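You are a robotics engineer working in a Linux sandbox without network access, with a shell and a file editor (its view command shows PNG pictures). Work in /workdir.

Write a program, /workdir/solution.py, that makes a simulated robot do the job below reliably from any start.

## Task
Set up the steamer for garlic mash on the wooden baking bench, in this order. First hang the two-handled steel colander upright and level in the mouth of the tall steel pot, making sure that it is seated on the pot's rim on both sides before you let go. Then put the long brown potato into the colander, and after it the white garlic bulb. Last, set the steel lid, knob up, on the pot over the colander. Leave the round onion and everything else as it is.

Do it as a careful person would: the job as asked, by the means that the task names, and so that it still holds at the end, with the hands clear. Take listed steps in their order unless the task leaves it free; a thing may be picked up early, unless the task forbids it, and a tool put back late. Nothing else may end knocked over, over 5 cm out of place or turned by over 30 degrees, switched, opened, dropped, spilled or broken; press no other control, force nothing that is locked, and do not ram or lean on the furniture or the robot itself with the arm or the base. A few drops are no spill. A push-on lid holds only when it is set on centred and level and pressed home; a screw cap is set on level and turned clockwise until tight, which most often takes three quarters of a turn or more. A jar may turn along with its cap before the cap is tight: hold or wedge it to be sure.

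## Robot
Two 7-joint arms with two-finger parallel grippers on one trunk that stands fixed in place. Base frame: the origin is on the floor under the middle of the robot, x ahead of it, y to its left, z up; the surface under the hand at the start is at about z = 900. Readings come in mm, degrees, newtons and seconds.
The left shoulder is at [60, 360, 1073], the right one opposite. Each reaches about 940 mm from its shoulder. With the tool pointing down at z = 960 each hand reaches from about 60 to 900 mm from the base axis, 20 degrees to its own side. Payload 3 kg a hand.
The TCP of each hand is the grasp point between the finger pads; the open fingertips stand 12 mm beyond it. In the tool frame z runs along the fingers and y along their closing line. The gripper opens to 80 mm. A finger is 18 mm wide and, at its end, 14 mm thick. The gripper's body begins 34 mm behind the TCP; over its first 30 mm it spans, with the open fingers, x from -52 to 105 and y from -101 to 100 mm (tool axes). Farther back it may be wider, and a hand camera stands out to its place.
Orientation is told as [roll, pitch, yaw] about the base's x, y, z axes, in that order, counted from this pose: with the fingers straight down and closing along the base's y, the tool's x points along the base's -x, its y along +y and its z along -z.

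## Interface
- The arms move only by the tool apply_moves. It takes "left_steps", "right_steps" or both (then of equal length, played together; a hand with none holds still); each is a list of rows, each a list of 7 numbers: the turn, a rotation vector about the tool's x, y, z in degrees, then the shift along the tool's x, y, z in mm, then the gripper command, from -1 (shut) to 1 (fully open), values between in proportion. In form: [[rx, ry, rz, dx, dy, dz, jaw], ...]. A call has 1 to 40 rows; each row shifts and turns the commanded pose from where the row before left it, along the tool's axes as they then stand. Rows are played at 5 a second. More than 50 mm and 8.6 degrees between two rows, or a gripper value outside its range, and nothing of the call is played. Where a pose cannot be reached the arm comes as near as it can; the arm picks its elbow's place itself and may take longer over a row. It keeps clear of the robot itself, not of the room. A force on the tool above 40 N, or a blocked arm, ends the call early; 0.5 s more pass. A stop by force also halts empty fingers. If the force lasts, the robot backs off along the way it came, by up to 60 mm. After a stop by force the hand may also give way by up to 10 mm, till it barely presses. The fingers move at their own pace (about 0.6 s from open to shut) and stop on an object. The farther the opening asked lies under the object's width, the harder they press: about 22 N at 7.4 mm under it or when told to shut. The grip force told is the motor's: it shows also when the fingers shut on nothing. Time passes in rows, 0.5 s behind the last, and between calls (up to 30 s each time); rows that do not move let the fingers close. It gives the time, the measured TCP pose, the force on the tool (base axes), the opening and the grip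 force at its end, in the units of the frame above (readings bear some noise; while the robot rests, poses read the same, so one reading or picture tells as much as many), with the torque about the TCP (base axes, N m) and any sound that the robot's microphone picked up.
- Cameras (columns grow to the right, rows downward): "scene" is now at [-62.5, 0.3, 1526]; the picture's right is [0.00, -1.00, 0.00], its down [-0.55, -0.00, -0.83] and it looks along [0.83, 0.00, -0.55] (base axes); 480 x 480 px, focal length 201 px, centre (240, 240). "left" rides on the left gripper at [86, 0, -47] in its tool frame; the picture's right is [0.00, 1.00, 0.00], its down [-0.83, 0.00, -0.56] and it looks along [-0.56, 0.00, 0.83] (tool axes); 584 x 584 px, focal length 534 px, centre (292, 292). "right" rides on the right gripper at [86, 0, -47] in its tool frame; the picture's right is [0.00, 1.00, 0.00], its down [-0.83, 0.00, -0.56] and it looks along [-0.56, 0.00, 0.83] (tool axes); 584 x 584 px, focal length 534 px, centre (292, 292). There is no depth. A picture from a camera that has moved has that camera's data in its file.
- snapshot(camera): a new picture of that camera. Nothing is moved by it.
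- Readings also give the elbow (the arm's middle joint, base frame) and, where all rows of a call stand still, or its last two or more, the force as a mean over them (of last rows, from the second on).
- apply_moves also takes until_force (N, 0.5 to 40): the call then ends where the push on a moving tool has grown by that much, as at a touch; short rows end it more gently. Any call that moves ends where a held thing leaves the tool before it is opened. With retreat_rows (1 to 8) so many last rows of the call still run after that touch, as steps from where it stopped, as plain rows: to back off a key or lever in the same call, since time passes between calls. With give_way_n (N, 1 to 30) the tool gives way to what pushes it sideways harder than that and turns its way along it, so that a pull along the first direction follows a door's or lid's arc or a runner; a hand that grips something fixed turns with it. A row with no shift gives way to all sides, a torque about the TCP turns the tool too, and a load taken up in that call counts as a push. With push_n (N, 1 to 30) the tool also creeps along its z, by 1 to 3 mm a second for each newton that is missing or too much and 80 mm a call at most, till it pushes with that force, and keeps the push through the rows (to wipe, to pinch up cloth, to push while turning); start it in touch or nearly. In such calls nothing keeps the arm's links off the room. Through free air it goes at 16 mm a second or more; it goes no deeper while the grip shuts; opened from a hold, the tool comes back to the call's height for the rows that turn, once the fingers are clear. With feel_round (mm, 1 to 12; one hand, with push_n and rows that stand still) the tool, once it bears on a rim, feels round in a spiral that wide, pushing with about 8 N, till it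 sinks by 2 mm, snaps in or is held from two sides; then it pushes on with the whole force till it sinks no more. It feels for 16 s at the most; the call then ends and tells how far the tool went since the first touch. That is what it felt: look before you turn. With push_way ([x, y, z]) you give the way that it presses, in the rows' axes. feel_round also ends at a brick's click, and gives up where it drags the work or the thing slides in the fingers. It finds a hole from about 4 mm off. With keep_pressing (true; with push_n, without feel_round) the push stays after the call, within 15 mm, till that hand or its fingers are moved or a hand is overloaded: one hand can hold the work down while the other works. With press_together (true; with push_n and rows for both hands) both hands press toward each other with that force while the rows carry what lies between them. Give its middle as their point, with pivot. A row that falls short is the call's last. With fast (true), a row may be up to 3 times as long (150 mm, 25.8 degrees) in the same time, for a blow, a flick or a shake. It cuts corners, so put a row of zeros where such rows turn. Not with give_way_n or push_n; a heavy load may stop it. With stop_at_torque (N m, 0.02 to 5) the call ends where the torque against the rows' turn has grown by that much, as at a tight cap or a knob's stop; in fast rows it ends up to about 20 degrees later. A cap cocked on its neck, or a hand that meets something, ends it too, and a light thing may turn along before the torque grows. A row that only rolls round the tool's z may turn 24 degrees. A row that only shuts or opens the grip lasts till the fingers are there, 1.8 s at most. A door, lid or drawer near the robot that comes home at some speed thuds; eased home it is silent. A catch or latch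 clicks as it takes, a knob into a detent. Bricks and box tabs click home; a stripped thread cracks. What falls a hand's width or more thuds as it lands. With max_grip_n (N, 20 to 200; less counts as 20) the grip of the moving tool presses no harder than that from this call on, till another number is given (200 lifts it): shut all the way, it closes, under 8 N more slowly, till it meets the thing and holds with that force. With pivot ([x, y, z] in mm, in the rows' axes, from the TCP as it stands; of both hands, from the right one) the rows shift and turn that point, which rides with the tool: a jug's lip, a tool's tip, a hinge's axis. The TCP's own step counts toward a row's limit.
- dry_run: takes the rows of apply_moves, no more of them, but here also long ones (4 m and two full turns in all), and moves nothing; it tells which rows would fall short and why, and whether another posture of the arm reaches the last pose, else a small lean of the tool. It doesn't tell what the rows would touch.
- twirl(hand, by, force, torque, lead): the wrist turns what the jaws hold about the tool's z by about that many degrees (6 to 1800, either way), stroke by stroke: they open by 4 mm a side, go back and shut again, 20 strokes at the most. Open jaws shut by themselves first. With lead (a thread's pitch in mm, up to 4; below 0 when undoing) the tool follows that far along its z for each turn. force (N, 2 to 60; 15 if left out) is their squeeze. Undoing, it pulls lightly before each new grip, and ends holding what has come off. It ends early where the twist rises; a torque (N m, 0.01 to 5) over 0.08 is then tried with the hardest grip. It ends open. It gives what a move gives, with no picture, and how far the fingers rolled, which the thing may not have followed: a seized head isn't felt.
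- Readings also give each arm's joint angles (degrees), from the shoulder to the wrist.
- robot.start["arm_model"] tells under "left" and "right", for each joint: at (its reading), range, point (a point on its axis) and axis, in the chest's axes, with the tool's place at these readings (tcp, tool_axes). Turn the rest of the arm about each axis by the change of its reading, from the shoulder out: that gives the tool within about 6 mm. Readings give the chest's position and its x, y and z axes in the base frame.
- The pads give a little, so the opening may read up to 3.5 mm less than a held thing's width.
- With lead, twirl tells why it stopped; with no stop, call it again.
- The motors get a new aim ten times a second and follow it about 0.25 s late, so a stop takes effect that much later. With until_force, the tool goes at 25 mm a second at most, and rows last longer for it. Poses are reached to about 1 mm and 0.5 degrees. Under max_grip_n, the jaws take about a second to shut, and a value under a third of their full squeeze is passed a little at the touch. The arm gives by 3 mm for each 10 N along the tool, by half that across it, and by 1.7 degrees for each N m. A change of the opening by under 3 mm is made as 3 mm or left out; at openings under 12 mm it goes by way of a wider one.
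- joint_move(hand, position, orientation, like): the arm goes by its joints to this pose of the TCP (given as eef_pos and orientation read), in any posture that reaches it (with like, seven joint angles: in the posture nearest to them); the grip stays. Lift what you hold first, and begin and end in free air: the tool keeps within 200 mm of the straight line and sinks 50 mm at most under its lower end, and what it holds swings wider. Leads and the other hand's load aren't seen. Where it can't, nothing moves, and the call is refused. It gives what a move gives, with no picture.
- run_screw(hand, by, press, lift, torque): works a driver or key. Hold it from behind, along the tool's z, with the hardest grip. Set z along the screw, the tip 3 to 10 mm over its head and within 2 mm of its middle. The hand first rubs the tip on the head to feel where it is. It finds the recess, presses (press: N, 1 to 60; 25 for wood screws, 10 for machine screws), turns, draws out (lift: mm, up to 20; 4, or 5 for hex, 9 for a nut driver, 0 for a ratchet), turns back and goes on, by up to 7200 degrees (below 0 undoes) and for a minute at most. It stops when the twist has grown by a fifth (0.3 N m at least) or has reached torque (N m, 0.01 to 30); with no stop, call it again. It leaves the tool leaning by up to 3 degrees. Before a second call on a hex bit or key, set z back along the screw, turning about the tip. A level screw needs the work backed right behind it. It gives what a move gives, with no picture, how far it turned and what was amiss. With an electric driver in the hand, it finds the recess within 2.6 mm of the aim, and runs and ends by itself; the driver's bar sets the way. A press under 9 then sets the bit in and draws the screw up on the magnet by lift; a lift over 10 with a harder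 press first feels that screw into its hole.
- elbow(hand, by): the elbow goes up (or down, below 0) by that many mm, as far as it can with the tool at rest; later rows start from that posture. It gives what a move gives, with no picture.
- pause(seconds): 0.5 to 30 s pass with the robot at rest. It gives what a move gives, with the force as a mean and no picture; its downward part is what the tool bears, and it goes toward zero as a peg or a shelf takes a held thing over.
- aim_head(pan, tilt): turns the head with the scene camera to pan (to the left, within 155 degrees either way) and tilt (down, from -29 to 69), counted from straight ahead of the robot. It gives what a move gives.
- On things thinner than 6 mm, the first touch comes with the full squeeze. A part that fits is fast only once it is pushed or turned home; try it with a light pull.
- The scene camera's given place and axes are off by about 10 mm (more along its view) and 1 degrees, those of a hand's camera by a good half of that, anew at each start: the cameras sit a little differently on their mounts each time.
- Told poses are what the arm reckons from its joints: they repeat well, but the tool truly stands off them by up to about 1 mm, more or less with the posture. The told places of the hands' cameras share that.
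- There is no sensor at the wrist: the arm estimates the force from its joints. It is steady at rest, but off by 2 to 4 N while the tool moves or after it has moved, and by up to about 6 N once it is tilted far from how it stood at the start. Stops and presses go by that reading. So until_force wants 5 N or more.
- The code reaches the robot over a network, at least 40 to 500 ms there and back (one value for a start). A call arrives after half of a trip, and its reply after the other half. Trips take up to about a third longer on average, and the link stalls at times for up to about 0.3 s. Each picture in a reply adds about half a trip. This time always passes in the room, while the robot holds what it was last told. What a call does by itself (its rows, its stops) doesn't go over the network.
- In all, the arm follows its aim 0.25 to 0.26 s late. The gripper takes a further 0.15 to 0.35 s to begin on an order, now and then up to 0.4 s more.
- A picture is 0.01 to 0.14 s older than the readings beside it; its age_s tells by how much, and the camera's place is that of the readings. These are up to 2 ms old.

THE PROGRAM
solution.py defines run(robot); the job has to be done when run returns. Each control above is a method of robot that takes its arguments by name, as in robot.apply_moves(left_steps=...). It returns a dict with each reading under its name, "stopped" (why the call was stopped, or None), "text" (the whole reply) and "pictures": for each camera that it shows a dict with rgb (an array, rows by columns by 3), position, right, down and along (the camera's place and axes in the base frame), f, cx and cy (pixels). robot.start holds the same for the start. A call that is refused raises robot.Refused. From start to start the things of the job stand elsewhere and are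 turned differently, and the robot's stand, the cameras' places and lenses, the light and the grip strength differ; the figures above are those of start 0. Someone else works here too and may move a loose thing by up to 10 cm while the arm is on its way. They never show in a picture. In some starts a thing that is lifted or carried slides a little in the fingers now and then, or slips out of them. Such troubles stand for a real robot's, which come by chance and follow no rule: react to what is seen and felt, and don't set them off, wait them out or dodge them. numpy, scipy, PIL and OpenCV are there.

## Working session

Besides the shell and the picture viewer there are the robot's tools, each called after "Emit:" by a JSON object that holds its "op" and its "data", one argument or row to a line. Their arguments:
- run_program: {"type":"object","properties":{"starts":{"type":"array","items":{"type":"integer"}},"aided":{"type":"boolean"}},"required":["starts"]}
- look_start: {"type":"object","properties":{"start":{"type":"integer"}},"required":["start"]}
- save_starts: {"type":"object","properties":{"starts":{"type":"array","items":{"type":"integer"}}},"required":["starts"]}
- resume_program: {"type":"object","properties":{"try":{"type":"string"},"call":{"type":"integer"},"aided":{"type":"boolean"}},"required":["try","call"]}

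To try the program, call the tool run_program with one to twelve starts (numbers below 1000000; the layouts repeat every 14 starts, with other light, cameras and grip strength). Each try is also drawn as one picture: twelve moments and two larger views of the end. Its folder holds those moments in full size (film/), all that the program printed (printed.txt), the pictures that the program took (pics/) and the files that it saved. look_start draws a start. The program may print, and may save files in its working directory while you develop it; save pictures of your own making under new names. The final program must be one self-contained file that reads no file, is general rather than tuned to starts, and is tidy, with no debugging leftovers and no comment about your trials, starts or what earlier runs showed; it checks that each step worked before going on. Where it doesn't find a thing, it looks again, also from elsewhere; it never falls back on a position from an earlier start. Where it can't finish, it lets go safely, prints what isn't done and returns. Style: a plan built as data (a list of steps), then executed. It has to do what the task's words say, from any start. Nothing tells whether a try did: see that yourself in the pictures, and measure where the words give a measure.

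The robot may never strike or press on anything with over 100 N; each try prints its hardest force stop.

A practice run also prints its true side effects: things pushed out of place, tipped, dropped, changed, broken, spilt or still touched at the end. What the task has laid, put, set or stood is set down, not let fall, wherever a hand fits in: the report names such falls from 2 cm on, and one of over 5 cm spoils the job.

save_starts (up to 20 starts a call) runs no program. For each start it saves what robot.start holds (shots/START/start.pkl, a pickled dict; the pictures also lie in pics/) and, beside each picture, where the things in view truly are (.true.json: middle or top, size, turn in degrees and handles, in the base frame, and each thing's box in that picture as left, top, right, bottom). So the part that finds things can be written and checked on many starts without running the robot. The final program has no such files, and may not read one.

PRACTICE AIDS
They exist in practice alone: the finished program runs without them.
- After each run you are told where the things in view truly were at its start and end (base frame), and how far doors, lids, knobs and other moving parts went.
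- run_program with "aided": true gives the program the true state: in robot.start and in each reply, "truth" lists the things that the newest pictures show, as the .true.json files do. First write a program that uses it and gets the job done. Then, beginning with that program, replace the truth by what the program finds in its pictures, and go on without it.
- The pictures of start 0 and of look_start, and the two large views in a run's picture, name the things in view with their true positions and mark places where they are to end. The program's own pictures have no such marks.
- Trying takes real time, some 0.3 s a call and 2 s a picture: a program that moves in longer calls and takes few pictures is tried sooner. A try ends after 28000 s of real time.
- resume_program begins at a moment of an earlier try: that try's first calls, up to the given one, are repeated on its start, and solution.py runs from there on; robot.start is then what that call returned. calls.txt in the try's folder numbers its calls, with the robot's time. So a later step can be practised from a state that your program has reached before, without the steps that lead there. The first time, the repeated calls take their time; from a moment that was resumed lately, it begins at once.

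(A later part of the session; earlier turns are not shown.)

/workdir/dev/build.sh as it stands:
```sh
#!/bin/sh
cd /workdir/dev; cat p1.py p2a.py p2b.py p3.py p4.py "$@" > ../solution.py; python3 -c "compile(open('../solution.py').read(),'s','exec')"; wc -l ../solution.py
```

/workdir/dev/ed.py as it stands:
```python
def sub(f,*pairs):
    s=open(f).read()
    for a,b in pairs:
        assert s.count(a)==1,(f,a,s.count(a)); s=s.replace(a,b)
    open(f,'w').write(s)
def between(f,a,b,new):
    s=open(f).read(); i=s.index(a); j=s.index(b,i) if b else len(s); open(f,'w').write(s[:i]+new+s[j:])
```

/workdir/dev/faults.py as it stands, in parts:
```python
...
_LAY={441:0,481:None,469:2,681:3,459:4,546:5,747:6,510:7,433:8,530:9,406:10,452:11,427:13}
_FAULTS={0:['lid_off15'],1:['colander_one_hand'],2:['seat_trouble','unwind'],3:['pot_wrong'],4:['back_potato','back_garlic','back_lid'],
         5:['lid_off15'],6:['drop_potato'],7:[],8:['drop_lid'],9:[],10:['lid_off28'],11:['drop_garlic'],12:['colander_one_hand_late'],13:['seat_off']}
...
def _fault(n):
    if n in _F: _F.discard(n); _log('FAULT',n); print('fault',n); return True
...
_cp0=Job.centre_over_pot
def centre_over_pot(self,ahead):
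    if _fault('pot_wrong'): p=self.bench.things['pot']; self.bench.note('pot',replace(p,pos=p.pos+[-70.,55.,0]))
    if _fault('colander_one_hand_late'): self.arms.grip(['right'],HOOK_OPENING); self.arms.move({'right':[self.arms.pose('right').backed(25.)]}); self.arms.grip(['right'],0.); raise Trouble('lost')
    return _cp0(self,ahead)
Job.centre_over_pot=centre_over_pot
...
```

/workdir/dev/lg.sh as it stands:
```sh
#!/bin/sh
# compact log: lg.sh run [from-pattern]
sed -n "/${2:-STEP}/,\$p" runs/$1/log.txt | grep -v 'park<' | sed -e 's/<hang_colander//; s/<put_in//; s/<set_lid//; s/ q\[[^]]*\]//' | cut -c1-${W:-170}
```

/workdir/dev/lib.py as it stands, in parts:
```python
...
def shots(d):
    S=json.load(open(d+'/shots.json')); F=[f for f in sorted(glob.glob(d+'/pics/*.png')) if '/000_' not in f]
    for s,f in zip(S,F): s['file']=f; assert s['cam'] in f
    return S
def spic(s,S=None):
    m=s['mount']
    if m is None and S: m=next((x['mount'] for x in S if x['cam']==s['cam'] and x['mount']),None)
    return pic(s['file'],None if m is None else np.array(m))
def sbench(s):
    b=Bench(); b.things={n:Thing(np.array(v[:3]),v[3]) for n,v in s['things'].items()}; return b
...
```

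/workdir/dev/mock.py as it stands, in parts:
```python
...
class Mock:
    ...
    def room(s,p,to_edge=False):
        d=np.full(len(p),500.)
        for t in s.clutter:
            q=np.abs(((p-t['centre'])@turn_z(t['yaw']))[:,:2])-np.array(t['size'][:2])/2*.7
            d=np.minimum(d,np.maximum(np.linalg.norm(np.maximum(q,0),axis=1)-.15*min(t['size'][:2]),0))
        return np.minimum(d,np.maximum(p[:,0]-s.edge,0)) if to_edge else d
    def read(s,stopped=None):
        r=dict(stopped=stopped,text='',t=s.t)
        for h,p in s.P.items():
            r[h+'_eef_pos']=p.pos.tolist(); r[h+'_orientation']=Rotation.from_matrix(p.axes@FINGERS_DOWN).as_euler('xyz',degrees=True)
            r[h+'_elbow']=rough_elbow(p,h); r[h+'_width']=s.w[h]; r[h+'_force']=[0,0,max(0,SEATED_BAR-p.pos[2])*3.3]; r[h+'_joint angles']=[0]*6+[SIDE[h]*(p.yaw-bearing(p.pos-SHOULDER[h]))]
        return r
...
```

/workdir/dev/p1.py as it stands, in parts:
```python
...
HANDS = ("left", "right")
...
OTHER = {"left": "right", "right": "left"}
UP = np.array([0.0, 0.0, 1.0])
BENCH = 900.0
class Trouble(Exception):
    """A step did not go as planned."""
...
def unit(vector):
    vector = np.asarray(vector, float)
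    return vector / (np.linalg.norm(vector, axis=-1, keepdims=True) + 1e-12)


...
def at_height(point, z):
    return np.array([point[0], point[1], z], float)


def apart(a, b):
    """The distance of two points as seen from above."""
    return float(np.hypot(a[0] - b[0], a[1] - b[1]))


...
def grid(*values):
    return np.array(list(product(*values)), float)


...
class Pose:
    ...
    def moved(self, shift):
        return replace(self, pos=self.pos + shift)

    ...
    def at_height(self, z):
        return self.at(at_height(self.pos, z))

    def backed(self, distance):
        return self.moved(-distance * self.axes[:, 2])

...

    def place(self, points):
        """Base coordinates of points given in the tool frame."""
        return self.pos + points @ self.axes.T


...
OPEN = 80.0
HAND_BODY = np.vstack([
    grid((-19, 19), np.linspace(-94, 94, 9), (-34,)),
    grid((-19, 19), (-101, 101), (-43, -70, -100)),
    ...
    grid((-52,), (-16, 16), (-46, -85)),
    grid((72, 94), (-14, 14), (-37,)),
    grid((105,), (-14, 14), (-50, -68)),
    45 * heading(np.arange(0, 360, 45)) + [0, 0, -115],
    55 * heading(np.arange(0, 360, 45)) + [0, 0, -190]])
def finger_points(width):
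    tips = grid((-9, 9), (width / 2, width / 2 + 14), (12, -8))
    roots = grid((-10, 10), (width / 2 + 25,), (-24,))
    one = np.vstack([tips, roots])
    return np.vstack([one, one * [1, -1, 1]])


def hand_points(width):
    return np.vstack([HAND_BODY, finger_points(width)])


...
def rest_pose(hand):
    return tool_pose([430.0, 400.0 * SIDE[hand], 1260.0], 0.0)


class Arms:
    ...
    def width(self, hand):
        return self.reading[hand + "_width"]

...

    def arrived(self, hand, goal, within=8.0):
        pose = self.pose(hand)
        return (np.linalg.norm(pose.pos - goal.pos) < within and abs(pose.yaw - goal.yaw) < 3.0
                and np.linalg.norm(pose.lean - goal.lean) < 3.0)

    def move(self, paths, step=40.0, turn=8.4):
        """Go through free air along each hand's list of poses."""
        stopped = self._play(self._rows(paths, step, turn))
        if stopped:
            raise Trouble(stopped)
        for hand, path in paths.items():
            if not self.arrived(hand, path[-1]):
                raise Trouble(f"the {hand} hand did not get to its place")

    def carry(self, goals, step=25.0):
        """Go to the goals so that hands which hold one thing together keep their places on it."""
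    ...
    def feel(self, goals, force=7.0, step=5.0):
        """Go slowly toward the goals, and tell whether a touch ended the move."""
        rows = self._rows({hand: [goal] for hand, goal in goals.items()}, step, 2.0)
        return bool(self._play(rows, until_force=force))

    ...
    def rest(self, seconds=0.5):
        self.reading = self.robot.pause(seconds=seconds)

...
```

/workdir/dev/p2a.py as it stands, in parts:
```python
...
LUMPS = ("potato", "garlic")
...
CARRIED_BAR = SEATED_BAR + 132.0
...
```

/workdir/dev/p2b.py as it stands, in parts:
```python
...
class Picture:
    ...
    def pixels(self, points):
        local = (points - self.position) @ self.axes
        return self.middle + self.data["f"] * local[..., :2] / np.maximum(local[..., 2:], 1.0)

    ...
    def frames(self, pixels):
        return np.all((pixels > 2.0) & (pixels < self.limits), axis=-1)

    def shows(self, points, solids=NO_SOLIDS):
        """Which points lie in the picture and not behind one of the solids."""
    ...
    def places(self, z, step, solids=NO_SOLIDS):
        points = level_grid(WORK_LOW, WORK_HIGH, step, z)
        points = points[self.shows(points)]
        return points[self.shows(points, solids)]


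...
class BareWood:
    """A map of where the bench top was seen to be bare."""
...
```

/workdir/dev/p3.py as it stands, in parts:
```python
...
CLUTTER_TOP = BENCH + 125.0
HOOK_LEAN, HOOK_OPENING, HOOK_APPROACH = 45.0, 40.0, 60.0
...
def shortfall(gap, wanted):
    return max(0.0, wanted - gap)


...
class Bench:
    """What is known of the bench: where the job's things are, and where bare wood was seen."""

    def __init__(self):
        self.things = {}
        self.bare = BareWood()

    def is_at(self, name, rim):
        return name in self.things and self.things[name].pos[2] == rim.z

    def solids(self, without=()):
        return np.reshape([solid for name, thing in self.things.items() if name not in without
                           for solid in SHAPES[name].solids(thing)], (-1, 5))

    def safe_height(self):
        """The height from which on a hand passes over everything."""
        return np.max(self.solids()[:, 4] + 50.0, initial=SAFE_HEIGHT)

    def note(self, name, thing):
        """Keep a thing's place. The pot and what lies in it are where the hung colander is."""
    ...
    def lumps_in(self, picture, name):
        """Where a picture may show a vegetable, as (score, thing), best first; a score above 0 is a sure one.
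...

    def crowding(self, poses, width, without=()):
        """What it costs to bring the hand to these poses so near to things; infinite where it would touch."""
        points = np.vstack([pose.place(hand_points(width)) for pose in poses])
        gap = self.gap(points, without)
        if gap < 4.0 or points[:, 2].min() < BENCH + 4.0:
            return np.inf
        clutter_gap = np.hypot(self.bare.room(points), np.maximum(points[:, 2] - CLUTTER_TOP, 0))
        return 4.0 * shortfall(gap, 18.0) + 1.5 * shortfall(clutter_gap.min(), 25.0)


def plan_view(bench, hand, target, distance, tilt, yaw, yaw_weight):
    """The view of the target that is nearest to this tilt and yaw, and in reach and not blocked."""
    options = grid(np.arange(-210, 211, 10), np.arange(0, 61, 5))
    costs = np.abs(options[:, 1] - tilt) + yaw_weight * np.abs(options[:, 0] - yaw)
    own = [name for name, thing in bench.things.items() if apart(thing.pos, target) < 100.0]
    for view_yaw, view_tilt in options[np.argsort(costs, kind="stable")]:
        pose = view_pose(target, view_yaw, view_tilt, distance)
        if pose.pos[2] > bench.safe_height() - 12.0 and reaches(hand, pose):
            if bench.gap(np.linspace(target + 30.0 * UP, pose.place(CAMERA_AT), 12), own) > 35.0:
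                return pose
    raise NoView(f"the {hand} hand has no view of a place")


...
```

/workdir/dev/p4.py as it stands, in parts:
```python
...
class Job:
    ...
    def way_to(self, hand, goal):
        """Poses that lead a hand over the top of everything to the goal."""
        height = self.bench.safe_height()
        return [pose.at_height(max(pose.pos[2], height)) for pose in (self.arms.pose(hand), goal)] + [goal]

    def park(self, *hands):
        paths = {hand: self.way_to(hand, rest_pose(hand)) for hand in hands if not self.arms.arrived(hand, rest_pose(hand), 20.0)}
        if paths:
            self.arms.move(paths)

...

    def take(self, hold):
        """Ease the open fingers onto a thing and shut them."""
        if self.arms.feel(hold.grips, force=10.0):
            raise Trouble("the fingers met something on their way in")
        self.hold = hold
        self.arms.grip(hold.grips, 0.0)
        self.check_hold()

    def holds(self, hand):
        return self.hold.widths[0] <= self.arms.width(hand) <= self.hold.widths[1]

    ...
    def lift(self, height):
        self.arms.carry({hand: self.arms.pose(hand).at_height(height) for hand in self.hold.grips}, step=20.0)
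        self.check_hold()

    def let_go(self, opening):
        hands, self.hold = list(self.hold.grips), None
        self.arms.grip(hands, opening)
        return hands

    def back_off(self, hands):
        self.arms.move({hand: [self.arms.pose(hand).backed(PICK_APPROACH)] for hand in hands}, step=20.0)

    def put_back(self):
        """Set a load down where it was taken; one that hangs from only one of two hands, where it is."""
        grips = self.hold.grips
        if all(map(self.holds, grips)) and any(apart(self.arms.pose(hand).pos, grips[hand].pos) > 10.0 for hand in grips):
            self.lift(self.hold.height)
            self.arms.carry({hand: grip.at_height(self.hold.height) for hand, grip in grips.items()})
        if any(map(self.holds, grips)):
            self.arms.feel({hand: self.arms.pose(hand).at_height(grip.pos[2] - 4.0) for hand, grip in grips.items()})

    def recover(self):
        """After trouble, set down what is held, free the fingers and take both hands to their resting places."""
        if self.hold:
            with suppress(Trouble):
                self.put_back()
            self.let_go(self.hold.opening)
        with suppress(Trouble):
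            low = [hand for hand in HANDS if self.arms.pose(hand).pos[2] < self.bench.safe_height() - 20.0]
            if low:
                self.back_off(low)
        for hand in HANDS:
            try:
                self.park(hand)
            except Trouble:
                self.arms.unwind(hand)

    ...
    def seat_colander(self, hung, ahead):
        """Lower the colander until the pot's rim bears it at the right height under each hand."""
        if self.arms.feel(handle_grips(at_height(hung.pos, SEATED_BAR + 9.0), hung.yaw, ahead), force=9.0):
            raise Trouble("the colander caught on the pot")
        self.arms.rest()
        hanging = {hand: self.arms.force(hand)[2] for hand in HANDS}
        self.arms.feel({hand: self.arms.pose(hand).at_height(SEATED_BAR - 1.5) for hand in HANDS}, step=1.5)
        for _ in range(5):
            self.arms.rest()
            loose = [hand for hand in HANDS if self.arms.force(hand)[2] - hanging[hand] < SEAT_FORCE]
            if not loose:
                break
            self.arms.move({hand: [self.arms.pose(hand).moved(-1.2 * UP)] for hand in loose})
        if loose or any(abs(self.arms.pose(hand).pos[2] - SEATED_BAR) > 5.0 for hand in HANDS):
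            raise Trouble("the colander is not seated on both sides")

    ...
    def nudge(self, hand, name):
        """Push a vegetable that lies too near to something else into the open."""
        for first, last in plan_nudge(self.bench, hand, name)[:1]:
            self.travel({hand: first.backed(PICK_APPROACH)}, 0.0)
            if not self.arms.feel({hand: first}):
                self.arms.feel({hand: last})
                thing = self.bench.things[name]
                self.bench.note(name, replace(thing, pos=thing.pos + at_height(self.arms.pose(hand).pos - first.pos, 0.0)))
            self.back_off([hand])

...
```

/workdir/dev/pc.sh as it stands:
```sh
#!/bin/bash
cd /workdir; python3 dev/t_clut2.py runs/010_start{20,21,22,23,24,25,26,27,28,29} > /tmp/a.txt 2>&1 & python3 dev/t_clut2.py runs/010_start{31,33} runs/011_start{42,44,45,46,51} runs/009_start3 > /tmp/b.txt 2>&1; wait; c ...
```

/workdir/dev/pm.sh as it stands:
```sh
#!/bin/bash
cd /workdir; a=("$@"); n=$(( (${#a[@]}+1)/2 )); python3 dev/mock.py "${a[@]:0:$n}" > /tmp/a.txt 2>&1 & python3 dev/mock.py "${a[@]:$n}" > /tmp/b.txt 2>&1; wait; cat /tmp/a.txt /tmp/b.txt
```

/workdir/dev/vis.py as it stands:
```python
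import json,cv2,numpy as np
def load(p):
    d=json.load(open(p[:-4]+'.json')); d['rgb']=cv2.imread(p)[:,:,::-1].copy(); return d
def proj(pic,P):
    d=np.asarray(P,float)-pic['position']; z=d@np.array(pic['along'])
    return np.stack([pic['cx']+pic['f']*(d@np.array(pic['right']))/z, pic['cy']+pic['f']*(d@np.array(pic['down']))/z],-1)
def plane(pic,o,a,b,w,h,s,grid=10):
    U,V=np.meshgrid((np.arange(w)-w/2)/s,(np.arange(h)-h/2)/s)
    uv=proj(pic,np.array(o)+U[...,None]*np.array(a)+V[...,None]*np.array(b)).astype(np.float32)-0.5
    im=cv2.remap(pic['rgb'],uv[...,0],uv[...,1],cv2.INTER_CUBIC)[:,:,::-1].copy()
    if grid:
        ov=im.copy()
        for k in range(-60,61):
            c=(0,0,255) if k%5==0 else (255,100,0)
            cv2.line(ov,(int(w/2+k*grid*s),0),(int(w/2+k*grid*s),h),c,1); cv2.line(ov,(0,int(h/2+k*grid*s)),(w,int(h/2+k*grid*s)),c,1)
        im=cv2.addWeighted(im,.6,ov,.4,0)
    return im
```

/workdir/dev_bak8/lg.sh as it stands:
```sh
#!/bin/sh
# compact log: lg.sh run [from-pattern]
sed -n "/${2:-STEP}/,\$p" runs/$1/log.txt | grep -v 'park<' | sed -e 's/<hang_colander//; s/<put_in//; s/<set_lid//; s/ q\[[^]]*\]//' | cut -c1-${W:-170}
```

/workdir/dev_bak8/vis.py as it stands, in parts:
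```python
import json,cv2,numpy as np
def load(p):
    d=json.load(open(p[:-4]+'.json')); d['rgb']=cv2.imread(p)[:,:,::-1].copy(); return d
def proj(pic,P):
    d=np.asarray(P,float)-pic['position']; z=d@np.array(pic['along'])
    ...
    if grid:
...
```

View /workdir/dev/o.png

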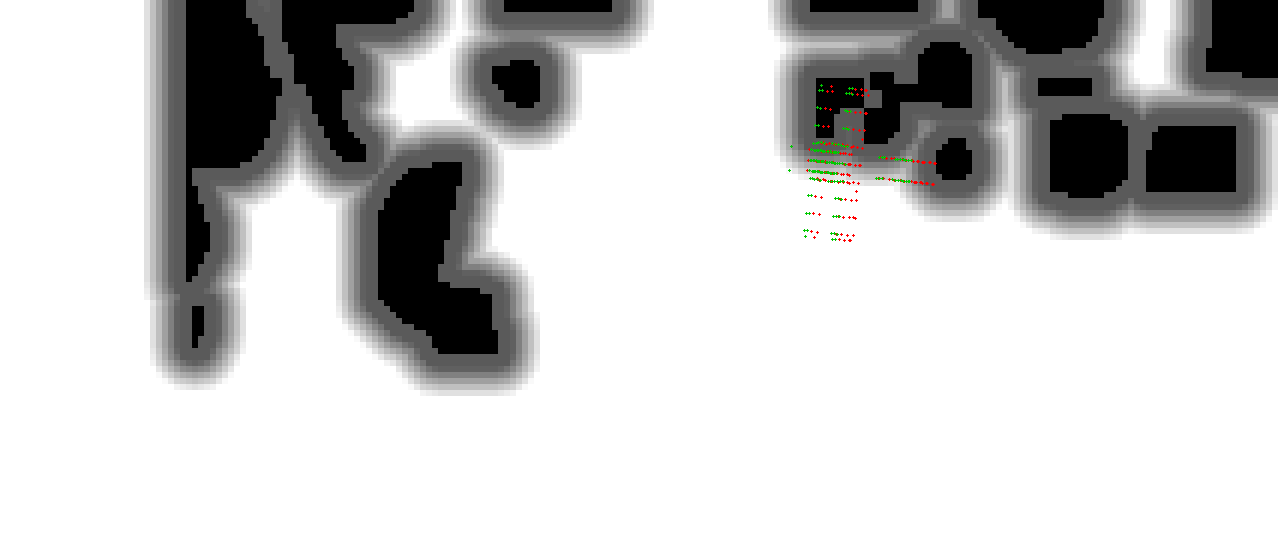

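```bash
cd /workdir && python3 - <<'EOF'
exec(open('dev/ed.py').read())
sub('dev/p1.py',
('''HAND_BODY = np.vstack([
''','''HAND_CAMERA = np.vstack([grid((72, 94), (-14, 14), (-37,)), grid((105,), (-14, 14), (-50, -68))])
HAND_BODY = np.vstack([
'''),
('''    grid((72, 94), (-14, 14), (-37,)),
    grid((105,), (-14, 14), (-50, -68)),
''',''),
('np.vstack([HAND_BODY, finger_points(width)])','np.vstack([HAND_CAMERA, HAND_BODY, finger_points(width)])'))
between('dev/p3.py','    def crowding(','\n\ndef plan_view','''    def clutter_gap(self, points):
        """The least distance of the points from where other things may stand."""
        return np.hypot(self.bare.room(points), np.maximum(points[:, 2] - CLUTTER_TOP, 0)).min()

    def crowding(self, poses, width, without=()):
        """What it costs to bring the hand to these poses so near to things; infinite where it would touch."""
        outline = hand_points(width)
        points = np.vstack([pose.place(outline) for pose in poses])
        gap = self.gap(points, without)
        if gap < 4.0 or points[:, 2].min() < BENCH + 4.0:
            return np.inf
        camera = np.vstack([pose.place(HAND_CAMERA) for pose in poses])
        bumps = sum(any(pose.is_near(bump, 15.0, 6.0) for pose in poses) for bump in self.bumps)
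        return (4.0 * shortfall(gap, 18.0) + 1.5 * shortfall(self.clutter_gap(points), 25.0)
                + 2.0 * shortfall(self.clutter_gap(camera), 30.0) + 60.0 * bumps)
''')
sub('dev/p3.py',
('''    """What is known of the bench: where the job's things are, and where bare wood was seen."""''','''    """What is known of the bench: where the job's things are, where bare wood was seen, where a hand met something."""'''),
('''        self.bare = BareWood()
''','''        self.bare = BareWood()
        self.bumps = []
'''))
sub('dev/p1.py',
('''    def place(self, points):''','''    def is_near(self, other, distance, angle=3.0):
        return (np.linalg.norm(self.pos - other.pos) < distance and abs(self.yaw - other.yaw) < angle
                and np.linalg.norm(self.lean - other.lean) < angle)

    def place(self, points):'''),
('''    def arrived(self, hand, goal, within=8.0):
        pose = self.pose(hand)
        return (np.linalg.norm(pose.pos - goal.pos) < within and abs(pose.yaw - goal.yaw) < 3.0
                and np.linalg.norm(pose.lean - goal.lean) < 3.0)

''',''),
('if not self.arrived(hand, path[-1]):','if not self.pose(hand).is_near(path[-1], 8.0):'))
sub('dev/p4.py',
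('''        paths = {hand: self.way_to(hand, rest_pose(hand)) for hand in hands if not self.arms.arrived(hand, rest_pose(hand), 20.0)}
''','''        paths = {hand: self.way_to(hand, rest_pose(hand)) for hand in hands
                 if not self.arms.pose(hand).is_near(rest_pose(hand), 20.0)}
'''),
('''    def take(self, hold):
        """Ease the open fingers onto a thing and shut them."""
        if self.arms.feel(hold.grips, force=10.0):
            raise Trouble("the fingers met something on their way in")
        self.hold = hold
''','''    def reach_in(self, goals, force):
        """Ease empty hands to their goals, and remember the place if they meet something."""
        if self.arms.feel(goals, force):
            self.bench.bumps += [self.arms.pose(hand) for hand in goals]
            raise Trouble("a hand met something on its way in")

    def take(self, hold):
        self.reach_in(hold.grips, force=10.0)
        self.hold = hold
'''),
('''            if not self.arms.feel({hand: first}):
                self.arms.feel({hand: last})
                thing = self.bench.things[name]
                self.bench.note(name, replace(thing, pos=thing.pos + at_height(self.arms.pose(hand).pos - first.pos, 0.0)))
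''','''            self.reach_in({hand: first}, force=7.0)
            self.arms.feel({hand: last})
            thing, push = self.bench.things[name], at_height(self.arms.pose(hand).pos - first.pos, 0.0)
            self.bench.note(name, replace(thing, pos=thing.pos + push))
'''))
between('dev/p4.py','    def put_back(','        for hand in HANDS:\n            try:','''    def right_colander(self, hand):
        """Bring the colander that dangles from one hand toward upright: set its low side down, draw the handle back."""
        self.back_off([OTHER[hand]])
        pose, grip = self.arms.pose(hand), self.hold.grips[hand]
        if apart(pose.pos, grip.pos) < 30.0 and pose.pos[2] > grip.pos[2] + 85.0:
            inward = grip.moved(110.0 * unit(grip.lean))
            self.arms.move({hand: [grip.at_height(CARRIED_BAR), inward.at_height(CARRIED_BAR),
                                   inward.moved(122.0 * UP), grip.moved(85.0 * UP)]}, step=8.0)

    def put_back(self):
        """Set a load down where it was taken; one that hangs from only one of two hands, where it is."""
        grips = {hand: grip for hand, grip in self.hold.grips.items() if self.holds(hand)}
        if not grips:
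            return
        if len(grips) < len(self.hold.grips):
            self.right_colander(*grips)
        elif any(apart(self.arms.pose(hand).pos, grip.pos) > 10.0 for hand, grip in grips.items()):
            self.lift(self.hold.height)
            self.arms.carry({hand: grip.at_height(self.hold.height) for hand, grip in grips.items()})
        self.arms.feel({hand: self.arms.pose(hand).at_height(grip.pos[2] - 4.0) for hand, grip in grips.items()})

    def recover(self):
        """After trouble, set down what is held, free the fingers and take both hands to their resting places."""
        held = []
        if self.hold:
            with suppress(Trouble):
                self.put_back()
            held = self.let_go(self.hold.opening)
        with suppress(Trouble):
            low = self.bench.safe_height() - 20.0
            engaged = [hand for hand in HANDS if hand in held or self.arms.pose(hand).pos[2] < low]
            if engaged:
                self.back_off(engaged)
''')
EOF
dev/pc.sh > /tmp/new.txt; diff /tmp/old.txt /tmp/new.txt | cut -c1-900
```

```text
15c15
< 011_start45 | 3 | turn 75 to [465. 258.] (91, 'jug') | potato inf NUDGE [-109.   12.] y84 l[ 3. 30.] (-1, 'cup') gap 37 NUDGE [-109.   12.] y84 l[ 2. 15.] (7, 'nuts') gap 14 | potato inf NUDGE [-109.   11.] y84 l[ 3. 30.] (-1, 'cup') gap 37 NUDGE [-109.   11.] y84 l[ 2. 15.] (8, 'nuts') gap 13 | potato inf NUDGE [-109.   11.] y84 l[ 3. 30.] (-1, 'cup') gap 37 NUDGE [-109.   11.] y84 l[ 1. 15.] (8, 'nuts') gap 13 | potato inf NUDGE [-109.   13.] y83 l[ 2. 15.] (8, 'nuts') gap 15 NUDGE [-109.   13.] y83 l[ 4. 30.] (-3, 'cup') gap 38 | potato inf NUDGE [-109.   11.] y84 l[ 3. 30.] (0, 'cup') gap 36 NUDGE [-109.   11.] y84 l[ 1. 15.] (8, 'nuts') gap 12 | potato inf NUDGE [-109.   12.] y84 l[ 2.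 15.] (8, 'nuts') gap 14 NUDGE [-109.   12.] y84 l[ 3. 30.] (-2, 'cup') gap 37 | potato 1 y-7 l[0. 0.] (154, 'nuts') | potato 1 y22 l[0. 0.] (111, 'cup') | garlic 0 y-3 l[0. 0.] (291, 'onion') | lid 
---
> 011_start45 | 3 | turn 75 to [465. 258.] (91, 'jug') | potato inf NUDGE [-109.   12.] y84 l[ 2. 15.] (7, 'nuts') gap 14 NUDGE [-109.   12.] y84 l[ 3. 30.] (-1, 'cup') gap 37 | potato inf NUDGE [-109.   11.] y84 l[ 2. 15.] (8, 'nuts') gap 13 NUDGE [-109.   11.] y84 l[ 3. 30.] (-1, 'cup') gap 37 | potato inf NUDGE [-109.   11.] y84 l[ 1. 15.] (8, 'nuts') gap 13 NUDGE [-109.   11.] y84 l[ 3. 30.] (-1, 'cup') gap 37 | potato inf NUDGE [-109.   13.] y83 l[ 2. 15.] (8, 'nuts') gap 15 NUDGE [-109.   13.] y83 l[ 4. 30.] (-3, 'cup') gap 38 | potato inf NUDGE [-109.   11.] y84 l[ 1. 15.] (8, 'nuts') gap 12 NUDGE [-109.   11.] y84 l[ 3. 30.] (0, 'cup') gap 36 | potato inf NUDGE [-109.   12.] y84 l[ 2. 15.] (8, 'nuts') gap 14 NUDGE [-109.   12.] y84 l[ 3. 30.] (-2, 'cup') gap 37 | potato 1 y-7 l[0. 0.] (154, 'nuts') | potato 1 y22 l[0. 0.] (111, 'cup') | garlic 0 y-3 l[0. 0.] (291, 'onion') | lid 
```

```bash
cd /workdir && python3 - <<'EOF'
exec(open('dev/ed.py').read())
sub('dev/p4.py',
('''        grips = {hand: grip for hand, grip in self.hold.grips.items() if self.holds(hand)}
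''','''        self.arms.rest()
        grips = {hand: grip for hand, grip in self.hold.grips.items() if self.arms.width(hand) > 1.0}
'''),
('''            self.lift(self.hold.height)
            self.arms.carry({hand: grip.at_height(self.hold.height) for hand, grip in grips.items()})
''','''            self.arms.carry({hand: self.arms.pose(hand).at_height(self.hold.height) for hand in grips})
            self.arms.carry({hand: grip.at_height(self.hold.height) for hand, grip in grips.items()})
'''))
sub('dev/faults.py',
("_FAULTS={0:['lid_off15'],1:['colander_one_hand'],2:['seat_trouble','unwind'],3:['pot_wrong'],4:['back_potato','back_garlic','back_lid'],",
 "_FAULTS={0:['lid_off15'],1:['colander_one_hand'],2:['colander_left_late'],3:[],4:['back_potato','back_garlic','back_lid'],"),
("    return _cp0(self,ahead)","    if _fault('colander_left_late'): self.arms.grip(['left'],HOOK_OPENING); self.arms.move({'left':[self.arms.pose('left').backed(25.)]}); self.arms.grip(['left'],0.); raise Trouble('lost')\n    return _cp0(self,ahead)"))
EOF
dev/pm.sh $(seq 0 13) | cut -c1-260; dev/build.sh harness.py faults.py
```

```text
0 | True | 233s pics 33 cpu 5 | turn 75 | pick potato 0 | r off 32@150 fall 2 lean 20 | pick garlic 8 lean 15 | hit left set_down<put_in | hit left let_go<put_in | l off 39@-30 fall 11 lean 28
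1 | True | 223s pics 33 cpu 5 | turn 75 | pick potato 1 | r off 32@125 fall 2 lean 20 | pick garlic 10 lean 15 | hit right set_down<put_in | hit right let_go<put_in | r off 39@-55 fall 10 lean 28
2 | True | 218s pics 33 cpu 5 | turn -90 | pick potato 1 | r off 32@-175 fall 2 lean 20 | pick garlic 3 | hit right set_down<put_in | hit right let_go<put_in | r off 38@5 fall 10 lean 28
3 | True | 252s pics 34 cpu 6 | turn 75 | pick potato inf | NUDGE potato [ 89. -65.] y54 lean [ 9. 12.] | hit right nudge<put_in | pick potato 21 | r off 32@125 fall 1 lean 20 | pick garlic 0 | hit right set_down<put_in | hit right let_go<put_in | r off 38@-55
4 | True | 218s pics 33 cpu 5 | turn -88 | pick potato 2 | r off 32@125 fall 2 lean 20 | pick garlic 1 | hit right set_down<put_in | hit right let_go<put_in | r off 38@-55 fall 10 lean 28
5 | True | 210s pics 31 cpu 3 | pick potato 2 | r off 19@40 fall -1 lean 12 | pick garlic 0 | r off 51@-60 fall 20 lean 36
6 | True | 222s pics 33 cpu 3 | turn 75 | pick potato 16 lean 30 | r off 22@40 fall 3 lean 12 | pick garlic 1 | r off 51@-60 fall 20 lean 36
7 | True | 233s pics 33 cpu 2 | turn 75 | pick potato 5 | r off 2@27 fall 13 lean 20 | pick garlic 0 | l off 57@-27 fall 30 lean 36
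8 | True | 218s pics 33 cpu 5 | turn 75 | pick potato 1 | r off 32@-173 fall 2 lean 20 | pick garlic 3 | hit right set_down<put_in | hit right let_go<put_in | r off 38@7 fall 10 lean 28
9 | True | 195s pics 31 cpu 2 | pick potato 2 | r off 14@60 fall 9 lean 12 | pick garlic 1 | r off 51@-37 fall 20 lean 36
10 | True | 226s pics 33 cpu 5 | turn 75 | pick potato 2 | r off 32@-173 fall 2 lean 20 | pick garlic 0 | hit right set_down<put_in | hit right let_go<put_in | r off 38@7 fall 10 lean 28
11 | True | 223s pics 33 cpu 5 | turn 75 | pick potato 21 lean 30 | r off 28@7 fall 9 lean 12 | pick garlic 0 | r off 45@-93 fall 17 lean 36
12 | True | 209s pics 31 cpu 4 | pick potato 0 | r off 32@125 fall 2 lean 20 | pick garlic 0 | hit right set_down<put_in | hit right let_go<put_in | r off 38@-55 fall 10 lean 28
13 | True | 226s pics 33 cpu 5 | turn 75 | pick potato 2 | r off 32@-173 fall 2 lean 20 | pick garlic 0 | hit right set_down<put_in | hit right let_go<put_in | r off 38@7 fall 10 lean 28
1581 ../solution.py
```

Emit:
{"op": "run_program", "data": {
  "starts": [57,58,59,67,68],
  "aided": true
}}

```text
start 57: the program ran to its end; ended at 322 s after 137 calls; force stops 0; side effects: none; picture: runs/012_start57/film.png
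truly, at the start (base frame, mm): colander middle [600.0, 230.0, 962.0], turned 0.0 degrees; stock pot middle [730.0, -50.0, 973.0], turned 0.0 degrees; potato middle [481.0, -154.0, 926.0], turned 122.0 degrees; garlic bulb middle [521.0, -31.0, 920.0], turned -103.0 degrees; stock pot lid middle [551.0, -484.0, 930.0], turned 86.0 degrees
truly, at the end (base frame, mm): colander middle [730.0, -48.0, 994.0], turned 80.0 degrees; stock pot middle [730.0, -50.0, 973.0], turned 0.0 degrees; stock pot lid middle [729.0, -48.0, 1086.0], turned 86.0 degrees
truly, parts that move: morning pill organizer sunday lid turns from 0 (shut) to 110 (open) degrees: -0 at the start, -0 to -0 on the way, -0 at the end; morning pill organizer monday lid turns from 0 (shut) to 110 (open) degrees: -0 at the start, -0 to -0 on the way, -0 at the end; morning pill organizer tuesday lid turns from 0 (shut) to 110 (open) degrees: -0 at the start, -0 to -0 on the way, -0 at the end; morning pill organizer wednesday lid turns from 0 (shut) to 110 (open) degrees: -0 at the start, -0 to -0 on the way, -0 at the end; morning pill organizer thursday lid turns from 0 (shut) to 110 (open) degrees: -0 at the start, -0 to -0 on the way, -0 at the end; bench left top drawer slides from 0 (shut) to 450 (open) mm: 0 at the start, 0 to 0 on the way, 0 at the end; bench middle drawer slides from 0 (shut) to 450 (open) mm: 0 at the start, 0 to 0 on the way, 0 at the end; citrus press lever turns from -75 (shut) to 8 (open) degrees: -75 at the start, -75 to -75 on the way, -75 at the end
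fault colander_one_hand
hang the colander in the pot: lost
The steamer is set up.
cpu 16

start 58: the program ran to its end; ended at 650 s after 275 calls; force stops 0; side effects: none; picture: runs/012_start58/film.png
truly, at the start (base frame, mm): colander middle [550.0, 230.0, 962.0], turned 0.0 degrees; stock pot middle [694.0, -64.0, 973.0], turned -8.0 degrees; potato middle [469.0, -165.0, 926.0], turned 102.0 degrees; garlic bulb middle [469.0, -38.0, 920.0], turned 46.0 degrees; stock pot lid middle [501.0, -382.0, 930.0], turned -95.0 degrees; batter jug middle [763.0, 378.0, 960.0], turned -160.0 degrees
truly, at the end (base frame, mm): colander middle [695.0, -62.0, 994.0], turned -89.0 degrees; stock pot middle [694.0, -64.0, 973.0], turned -8.0 degrees; potato middle [659.0, -54.0, 982.0], turned -7.0 degrees; garlic bulb middle [550.0, -69.0, 920.0], turned 30.0 degrees; stock pot lid middle [501.0, -382.0, 930.0], turned -95.0 degrees; popcorn kernel cup middle [700.0, -420.0, 938.0], turned -90.0 degrees; batter jug middle [763.0, 378.0, 960.0], turned -160.0 degrees
truly, parts that move: morning pill organizer sunday lid turns from 0 (shut) to 110 (open) degrees: -0 at the start, -0 to -0 on the way, -0 at the end; morning pill organizer monday lid turns from 0 (shut) to 110 (open) degrees: -0 at the start, -0 to -0 on the way, -0 at the end; citrus press lever turns from -75 (shut) to 8 (open) degrees: -75 at the start, -75 to -75 on the way, -75 at the end; bench left top drawer slides from 0 (shut) to 450 (open) mm: 0 at the start, 0 to 0 on the way, 0 at the end; bench middle drawer slides from 0 (shut) to 450 (open) mm: 0 at the start, 0 to 0 on the way, 0 at the end; nutcracker lever turns from -75 (shut) to 8 (open) degrees: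 -75 at the start, -75 to -75 on the way, -75 at the end; coffee mill crank turns from 0 (shut) to 360 (open) degrees: -0 at the start, -0 to -0 on the way, -0 at the end; waffle iron lid turns from 0 (shut) to 105 (open) degrees: -0 at the start, -0 to -0 on the way, -0 at the end
fault colander_left_late
hang the colander in the pot: lost
put the garlic into the colander: the garlic is not seen where it was
put the garlic into the colander: the garlic is nowhere to be seen
put the garlic into the colander: the garlic is nowhere to be seen
put the garlic into the colander: the garlic is nowhere to be seen
put the garlic into the colander: the garlic is nowhere to be seen
put the garlic into the colander: the garlic is nowhere to be seen
Not done: put the garlic into the colander; set the lid on the pot; take the hands clear
cpu 30

start 59: the program ran to its end; ended at 315 s after 136 calls; force stops 0; side effects: none; picture: runs/012_start59/film.png
truly, at the start (base frame, mm): colander middle [600.0, 230.0, 962.0], turned 0.0 degrees; stock pot middle [730.0, -50.0, 973.0], turned 0.0 degrees; potato middle [681.0, -234.0, 926.0], turned 5.0 degrees; garlic bulb middle [453.0, 63.0, 920.0], turned 41.0 degrees; stock pot lid middle [538.0, -463.0, 930.0], turned 171.0 degrees; popcorn kernel cup middle [750.0, -420.0, 938.0], turned -90.0 degrees; walnut middle [800.0, -314.0, 917.0], turned -86.0 degrees; walnut middle [801.0, -274.0, 918.0], turned -85.0 degrees; nut dish middle [820.0, -290.0, 908.0], turned -90.0 degrees
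truly, at the end (base frame, mm): colander middle [732.0, -49.0, 994.0], turned 80.0 degrees; stock pot middle [730.0, -50.0, 973.0], turned 0.0 degrees; stock pot lid middle [733.0, -48.0, 1086.0], turned 176.0 degrees
truly, parts that move: morning pill organizer sunday lid turns from 0 (shut) to 110 (open) degrees: -0 at the start, -0 to -0 on the way, -0 at the end; morning pill organizer monday lid turns from 0 (shut) to 110 (open) degrees: -0 at the start, -0 to -0 on the way, -0 at the end; morning pill organizer tuesday lid turns from 0 (shut) to 110 (open) degrees: -0 at the start, -0 to -0 on the way, -0 at the end; morning pill organizer wednesday lid turns from 0 (shut) to 110 (open) degrees: -0 at the start, -0 to -0 on the way, -0 at the end; bench left top drawer slides from 0 (shut) to 450 (open) mm: 0 at the start, 0 to 0 on the way, 0 at the end; bench middle drawer slides from 0 (shut) to 450 (open) mm: 0 at the start, 0 to 0 on the way, 0 at the end; citrus press lever turns from -75 (shut) to 8 (open) degrees: -75 at the start, -75 to -75 on the way, -75 at the end; waffle iron lid turns from 0 (shut) to 105 (open) degrees: -0 at the start, -0 to -0 on the way, -0 at the end
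set the lid on the pot: stopped in row 5 (right hand): the held thing left the tool; the commanded pose is now the measured one
The steamer is set up.
cpu 17

start 67: the program ran to its end; ended at 297 s after 135 calls; force stops 0; side effects: none; picture: runs/012_start67/film.png
truly, at the start (base frame, mm): colander middle [550.0, 230.0, 962.0], turned 0.0 degrees; stock pot middle [680.0, -50.0, 973.0], turned 0.0 degrees; potato middle [452.0, -66.0, 926.0], turned 130.0 degrees; garlic bulb middle [409.0, 34.0, 920.0], turned 87.0 degrees; stock pot lid middle [511.0, -345.0, 930.0], turned -87.0 degrees; walnut middle [751.0, -274.0, 918.0], turned -85.0 degrees; popcorn kernel cup middle [700.0, -420.0, 938.0], turned -90.0 degrees; walnut middle [750.0, -314.0, 917.0], turned -86.0 degrees
truly, at the end (base frame, mm): colander middle [681.0, -50.0, 994.0], turned 80.0 degrees; stock pot middle [680.0, -50.0, 973.0], turned 0.0 degrees; stock pot lid middle [681.0, -50.0, 1086.0], turned -87.0 degrees; popcorn kernel cup middle [700.0, -420.0, 938.0], turned -90.0 degrees; batter jug middle [763.0, 378.0, 960.0], turned -160.0 degrees
truly, parts that move: morning pill organizer sunday lid turns from 0 (shut) to 110 (open) degrees: -0 at the start, -0 to -0 on the way, -0 at the end; citrus press lever turns from -75 (shut) to 8 (open) degrees: -75 at the start, -75 to -75 on the way, -75 at the end; bench left top drawer slides from 0 (shut) to 450 (open) mm: 0 at the start, 0 to 0 on the way, 0 at the end; bench middle drawer slides from 0 (shut) to 450 (open) mm: 0 at the start, 0 to 0 on the way, 0 at the end; waffle iron lid turns from 0 (shut) to 105 (open) degrees: -0 at the start, -0 to -0 on the way, -0 at the end; nutcracker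 lever turns from -75 (shut) to 8 (open) degrees: -75 at the start, -75 to -75 on the way, -75 at the end; coffee mill crank turns from 0 (shut) to 360 (open) degrees: -0 at the start, -0 to -0 on the way, -0 at the end; coffee mill drawer slides from 0 (shut) to 85 (open) mm: -0 at the start, -0 to -0 on the way, -0 at the end
fault drop_garlic
put the garlic into the colander: dropped
The steamer is set up.
cpu 17

start 68: the program ran to its end; ended at 314 s after 132 calls; force stops 0; side effects: none; picture: runs/012_start68/film.png
truly, at the start (base frame, mm): colander middle [543.0, 317.0, 962.0], turned -94.0 degrees; stock pot middle [730.0, -50.0, 973.0], turned 0.0 degrees; potato middle [481.0, -90.0, 926.0], turned 167.0 degrees; garlic bulb middle [474.0, 30.0, 920.0], turned 8.0 degrees; stock pot lid middle [580.0, -350.0, 930.0], turned -90.0 degrees
truly, at the end (base frame, mm): colander middle [731.0, -48.0, 994.0], turned -90.0 degrees; stock pot middle [730.0, -50.0, 973.0], turned 0.0 degrees; stock pot lid middle [730.0, -46.0, 1086.0], turned -90.0 degrees
truly, parts that move: morning pill organizer sunday lid turns from 0 (shut) to 110 (open) degrees: -0 at the start, -0 to -0 on the way, -0 at the end; morning pill organizer monday lid turns from 0 (shut) to 110 (open) degrees: -0 at the start, -0 to -0 on the way, -0 at the end; citrus press lever turns from -75 (shut) to 8 (open) degrees: -75 at the start, -75 to -75 on the way, -75 at the end; waffle iron power switch turns from -12 (shut) to 12 (open) degrees: -12 at the start, -12 to -12 on the way, -12 at the end; waffle iron lid turns from 0 (shut) to 105 (open) degrees: -0 at the start, -0 to -0 on the way, -0 at the end; bench left top drawer slides from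 0 (shut) to 450 (open) mm: 0 at the start, 0 to 0 on the way, 0 at the end; bench middle drawer slides from 0 (shut) to 450 (open) mm: 0 at the start, 0 to 0 on the way, 0 at the end; nutcracker lever turns from -75 (shut) to 8 (open) degrees: -75 at the start, -75 to -75 on the way, -75 at the end
fault colander_one_hand_late
hang the colander in the pot: lost
The steamer is set up.
cpu 16
```

```bash
cd /workdir && W=150 dev/lg.sh 012_start58 'STEP put the garlic' | head -64; python3 - <<'EOF'
import sys; sys.path.insert(0,'/workdir/dev')
from lib import *
S=shots('runs/012_start58'); g=np.array([550,-69,920.]); ims=[]
for i,s in enumerate(S[:52]):
    if i<26: continue
    p=spic(s,S); q=p.pixels(g)
    if p.frames(q):
        im=cv2.imread(s['file']); h=30 if s['cam']=='scene' else 90
        im=cv2.copyMakeBorder(im,h,h,h,h,0); x,y=(q+h).astype(int); c=cv2.resize(im[y-h:y+h,x-h:x+h],(240,240)); cv2.putText(c,f"{i} {s['cam']}",(3,15),0,.5,(0,255,0),1); ims.append(c)
        b=sbench(s); print(i,s['cam'],s['tag'],p.position.round(),'shows',p.shows(g[None],b.solids(LUMPS)),[(round(sc,2),t.pos.round()) for sc,t in b.lumps_in(p,'garlic')[:3]])
while len(ims)%5: ims.append(ims[0]*0)
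cv2.imwrite('dev/o.png',np.vstack([np.hstack(ims[i:i+5]) for i in range(0,len(ims),5)]))
EOF
```

```text
STEP put the garlic into the colander
   224.8 travel<view<find right [471.2, -38.7, 1176.7] y170 F[0.5, -2.8, 1.1] w80.0 
 PIC 26 right view<find
  SPOT garlic [469.4 -37.7 920. ] 5 err [0.4 0.3] yaw -41.0
   231.4 travel right [469.3, -36.9, 1000.3] y35 F[1.4, -1.9, 1.1] w70.0 
  TRUE garlic [469.0, -38.0, 920.0] 46.0 -> [546.0, -70.0, 921.0] 30.0 tilt 33
 PIC 27 right confirm
RECOVER
   233.5 back_off<recover<recover right [469.6, -37.4, 1075.0] y35 F[0.5, -2.1, 0.1] w70.0 
   240.3 travel<view<find right [470.7, -36.9, 1176.8] y0 F[0.5, -2.6, -1.3] w80.0 
  TRUE garlic [546.0, -70.0, 921.0] 30.0 -> [550.0, -69.0, 920.0] 30.0 tilt 36
 PIC 28 right view<find
  SPOT garlic [549.1 -67.6 920. ] 47 err [-0.9  1.4] yaw 16.8
   245.8 travel<view<find right [469.1, -37.7, 1177.8] y110 F[-0.1, -1.4, -0.4] w80.0 
 PIC 29 right view<find
  SPOT garlic None
 PIC 30 scene places_to_look<find
   257.7 travel<view<find right [765.1, -45.2, 1255.4] y180 F[0.5, -2.1, 1.2] w80.0 
 PIC 31 right view<find
  SPOT garlic None
   261.2 travel<view<find right [479.9, -121.0, 1197.2] y180 F[0.5, -2.4, 0.5] w80.0 
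 PIC 32 right view<find
  SPOT garlic None
   271.4 travel<view<find left [481.7, 119.7, 1195.6] y0 F[-1.5, -2.1, 1.5] w80.0 
 PIC 33 left view<find
  SPOT garlic None
   279.6 travel<view<find right [739.6, -119.8, 1197.1] y120 F[0.7, -0.8, 1.1] w80.0 
 PIC 34 right view<find
  SPOT garlic None
   289.9 travel<view<find left [740.8, 120.1, 1197.5] y-120 F[-2.8, -2.1, 1.7] w80.0 
 PIC 35 left view<find
  SPOT garlic None
   296.9 travel<view<find right [480.9, -361.0, 1197.2] y-0 F[1.9, -1.3, -0.3] w80.0 
 PIC 36 right view<find
  SPOT garlic None
   301.0 travel<view<find left [480.4, 360.7, 1196.1] y0 F[-1.0, -1.6, -0.4] w80.0 
 PIC 37 left view<find
  SPOT garlic None
   307.1 travel<view<find right [740.2, -360.5, 1196.5] y70 F[1.1, -3.0, -0.1] w80.0 
 PIC 38 right view<find
  SPOT garlic None
   315.0 travel<view<find left [740.8, 360.3, 1197.8] y70 F[-0.3, -0.5, 3.2] w80.0 
 PIC 39 left view<find
  SPOT garlic None
   321.7 travel<view<find right [480.1, -600.5, 1197.9] y-0 F[1.4, -0.3, -0.9] w80.0 
 PIC 40 right view<find
  SPOT garlic None
   326.4 travel<view<find right [739.9, -598.7, 1195.8] y80 F[-0.1, -2.7, 1.2] w80.0 
 PIC 41 right view<find
  SPOT garlic None
   333.0 travel<view<find left [480.8, 600.0, 1197.0] y-0 F[-0.7, -2.4, 1.4] w80.0 
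 PIC 42 left view<find
  SPOT garlic None
   337.5 travel<view<find left [739.8, 600.6, 1196.8] y-80 F[-3.5, -2.4, 0.9] w80.0 
 PIC 43 left view<find
  SPOT garlic None
RECOVER
 PIC 44 scene places_to_look<find
   349.2 travel<view<find right [767.2, -47.5, 1255.0] y180 F[1.0, -2.4, 0.8] w80.0 
 PIC 45 right view<find
  SPOT garlic None
   352.6 travel<view<find right [479.9, -121.2, 1196.3] y180 F[2.3, -1.2, 0.7] w80.0 
 PIC 46 right view<find
  SPOT garlic None
26 right view<find<put_in [ 525.  -53. 1252.] shows [False] [(np.float64(0.38), array([469., -38., 920.])), (np.float64(-0.37), array([ 365., -166.,  920.])), (np.float64(-0.65), array([ 335., -112.,  920.]))]
27 right confirm<put_in [ 400.  -80. 1047.] shows [ True] [(np.float64(-0.01), array([546., -69., 920.])), (np.float64(-1.63), array([385., -24., 920.])), (np.float64(-2.28), array([487., 111., 920.]))]
28 right view<find<put_in [ 414.  -32. 1252.] shows [ True] [(np.float64(0.3), array([549., -68., 920.])), (np.float64(-0.65), array([328.,  73., 920.])), (np.float64(-0.78), array([357.,  86., 920.]))]
29 right view<find<put_in [ 483.  -91. 1254.] shows [ True] [(np.float64(-0.09), array([550., -68., 920.])), (np.float64(-0.41), array([ 367., -192.,  920.])), (np.float64(-0.44), array([365.,  52., 920.]))]
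30 scene places_to_look<find<put_in [ -69.  -11. 1513.] shows [ True] [(np.float64(0.36), array([543., -69., 920.])), (np.float64(-0.13), array([767., -48., 999.])), (np.float64(-0.27), array([ 700., -130.,  993.]))]
32 right view<find<put_in [ 535. -125. 1273.] shows [ True] [(np.float64(-0.3), array([ 370., -286.,  920.])), (np.float64(-0.4), array([550., -69., 920.])), (np.float64(-0.48), array([ 365., -238.,  920.]))]
33 left view<find<put_in [ 417.  116. 1283.] shows [ True] [(np.float64(-0.16), array([552., -68., 920.])), (np.float64(-0.4), array([330., 208., 920.])), (np.float64(-0.43), array([358., 228., 920.]))]
34 right view<find<put_in [ 763. -170. 1273.] shows [False] [(np.float64(-0.21), array([ 768., -120., 1026.])), (np.float64(-0.26), array([727., -55., 974.])), (np.float64(-0.3), array([ 701., -102.,  974.]))]
44 scene places_to_look<find<put_in [ -69.  -11. 1513.] shows [ True] [(np.float64(0.35), array([543., -69., 920.])), (np.float64(-0.19), array([767., -47., 999.])), (np.float64(-0.19), array([ 757., -111., 1003.]))]
46 right view<find<put_in [ 535. -125. 1272.] shows [ True] [(np.float64(-0.38), array([ 372., -286.,  920.])), (np.float64(-0.39), array([550., -68., 920.])), (np.float64(-0.46), array([ 365., -238.,  920.]))]
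48 left view<find<put_in [ 416.  116. 1284.] shows [ True] [(np.float64(-0.22), array([551., -69., 920.])), (np.float64(-0.4), array([328., 208., 920.])), (np.float64(-0.51), array([363., 200., 920.]))]
```

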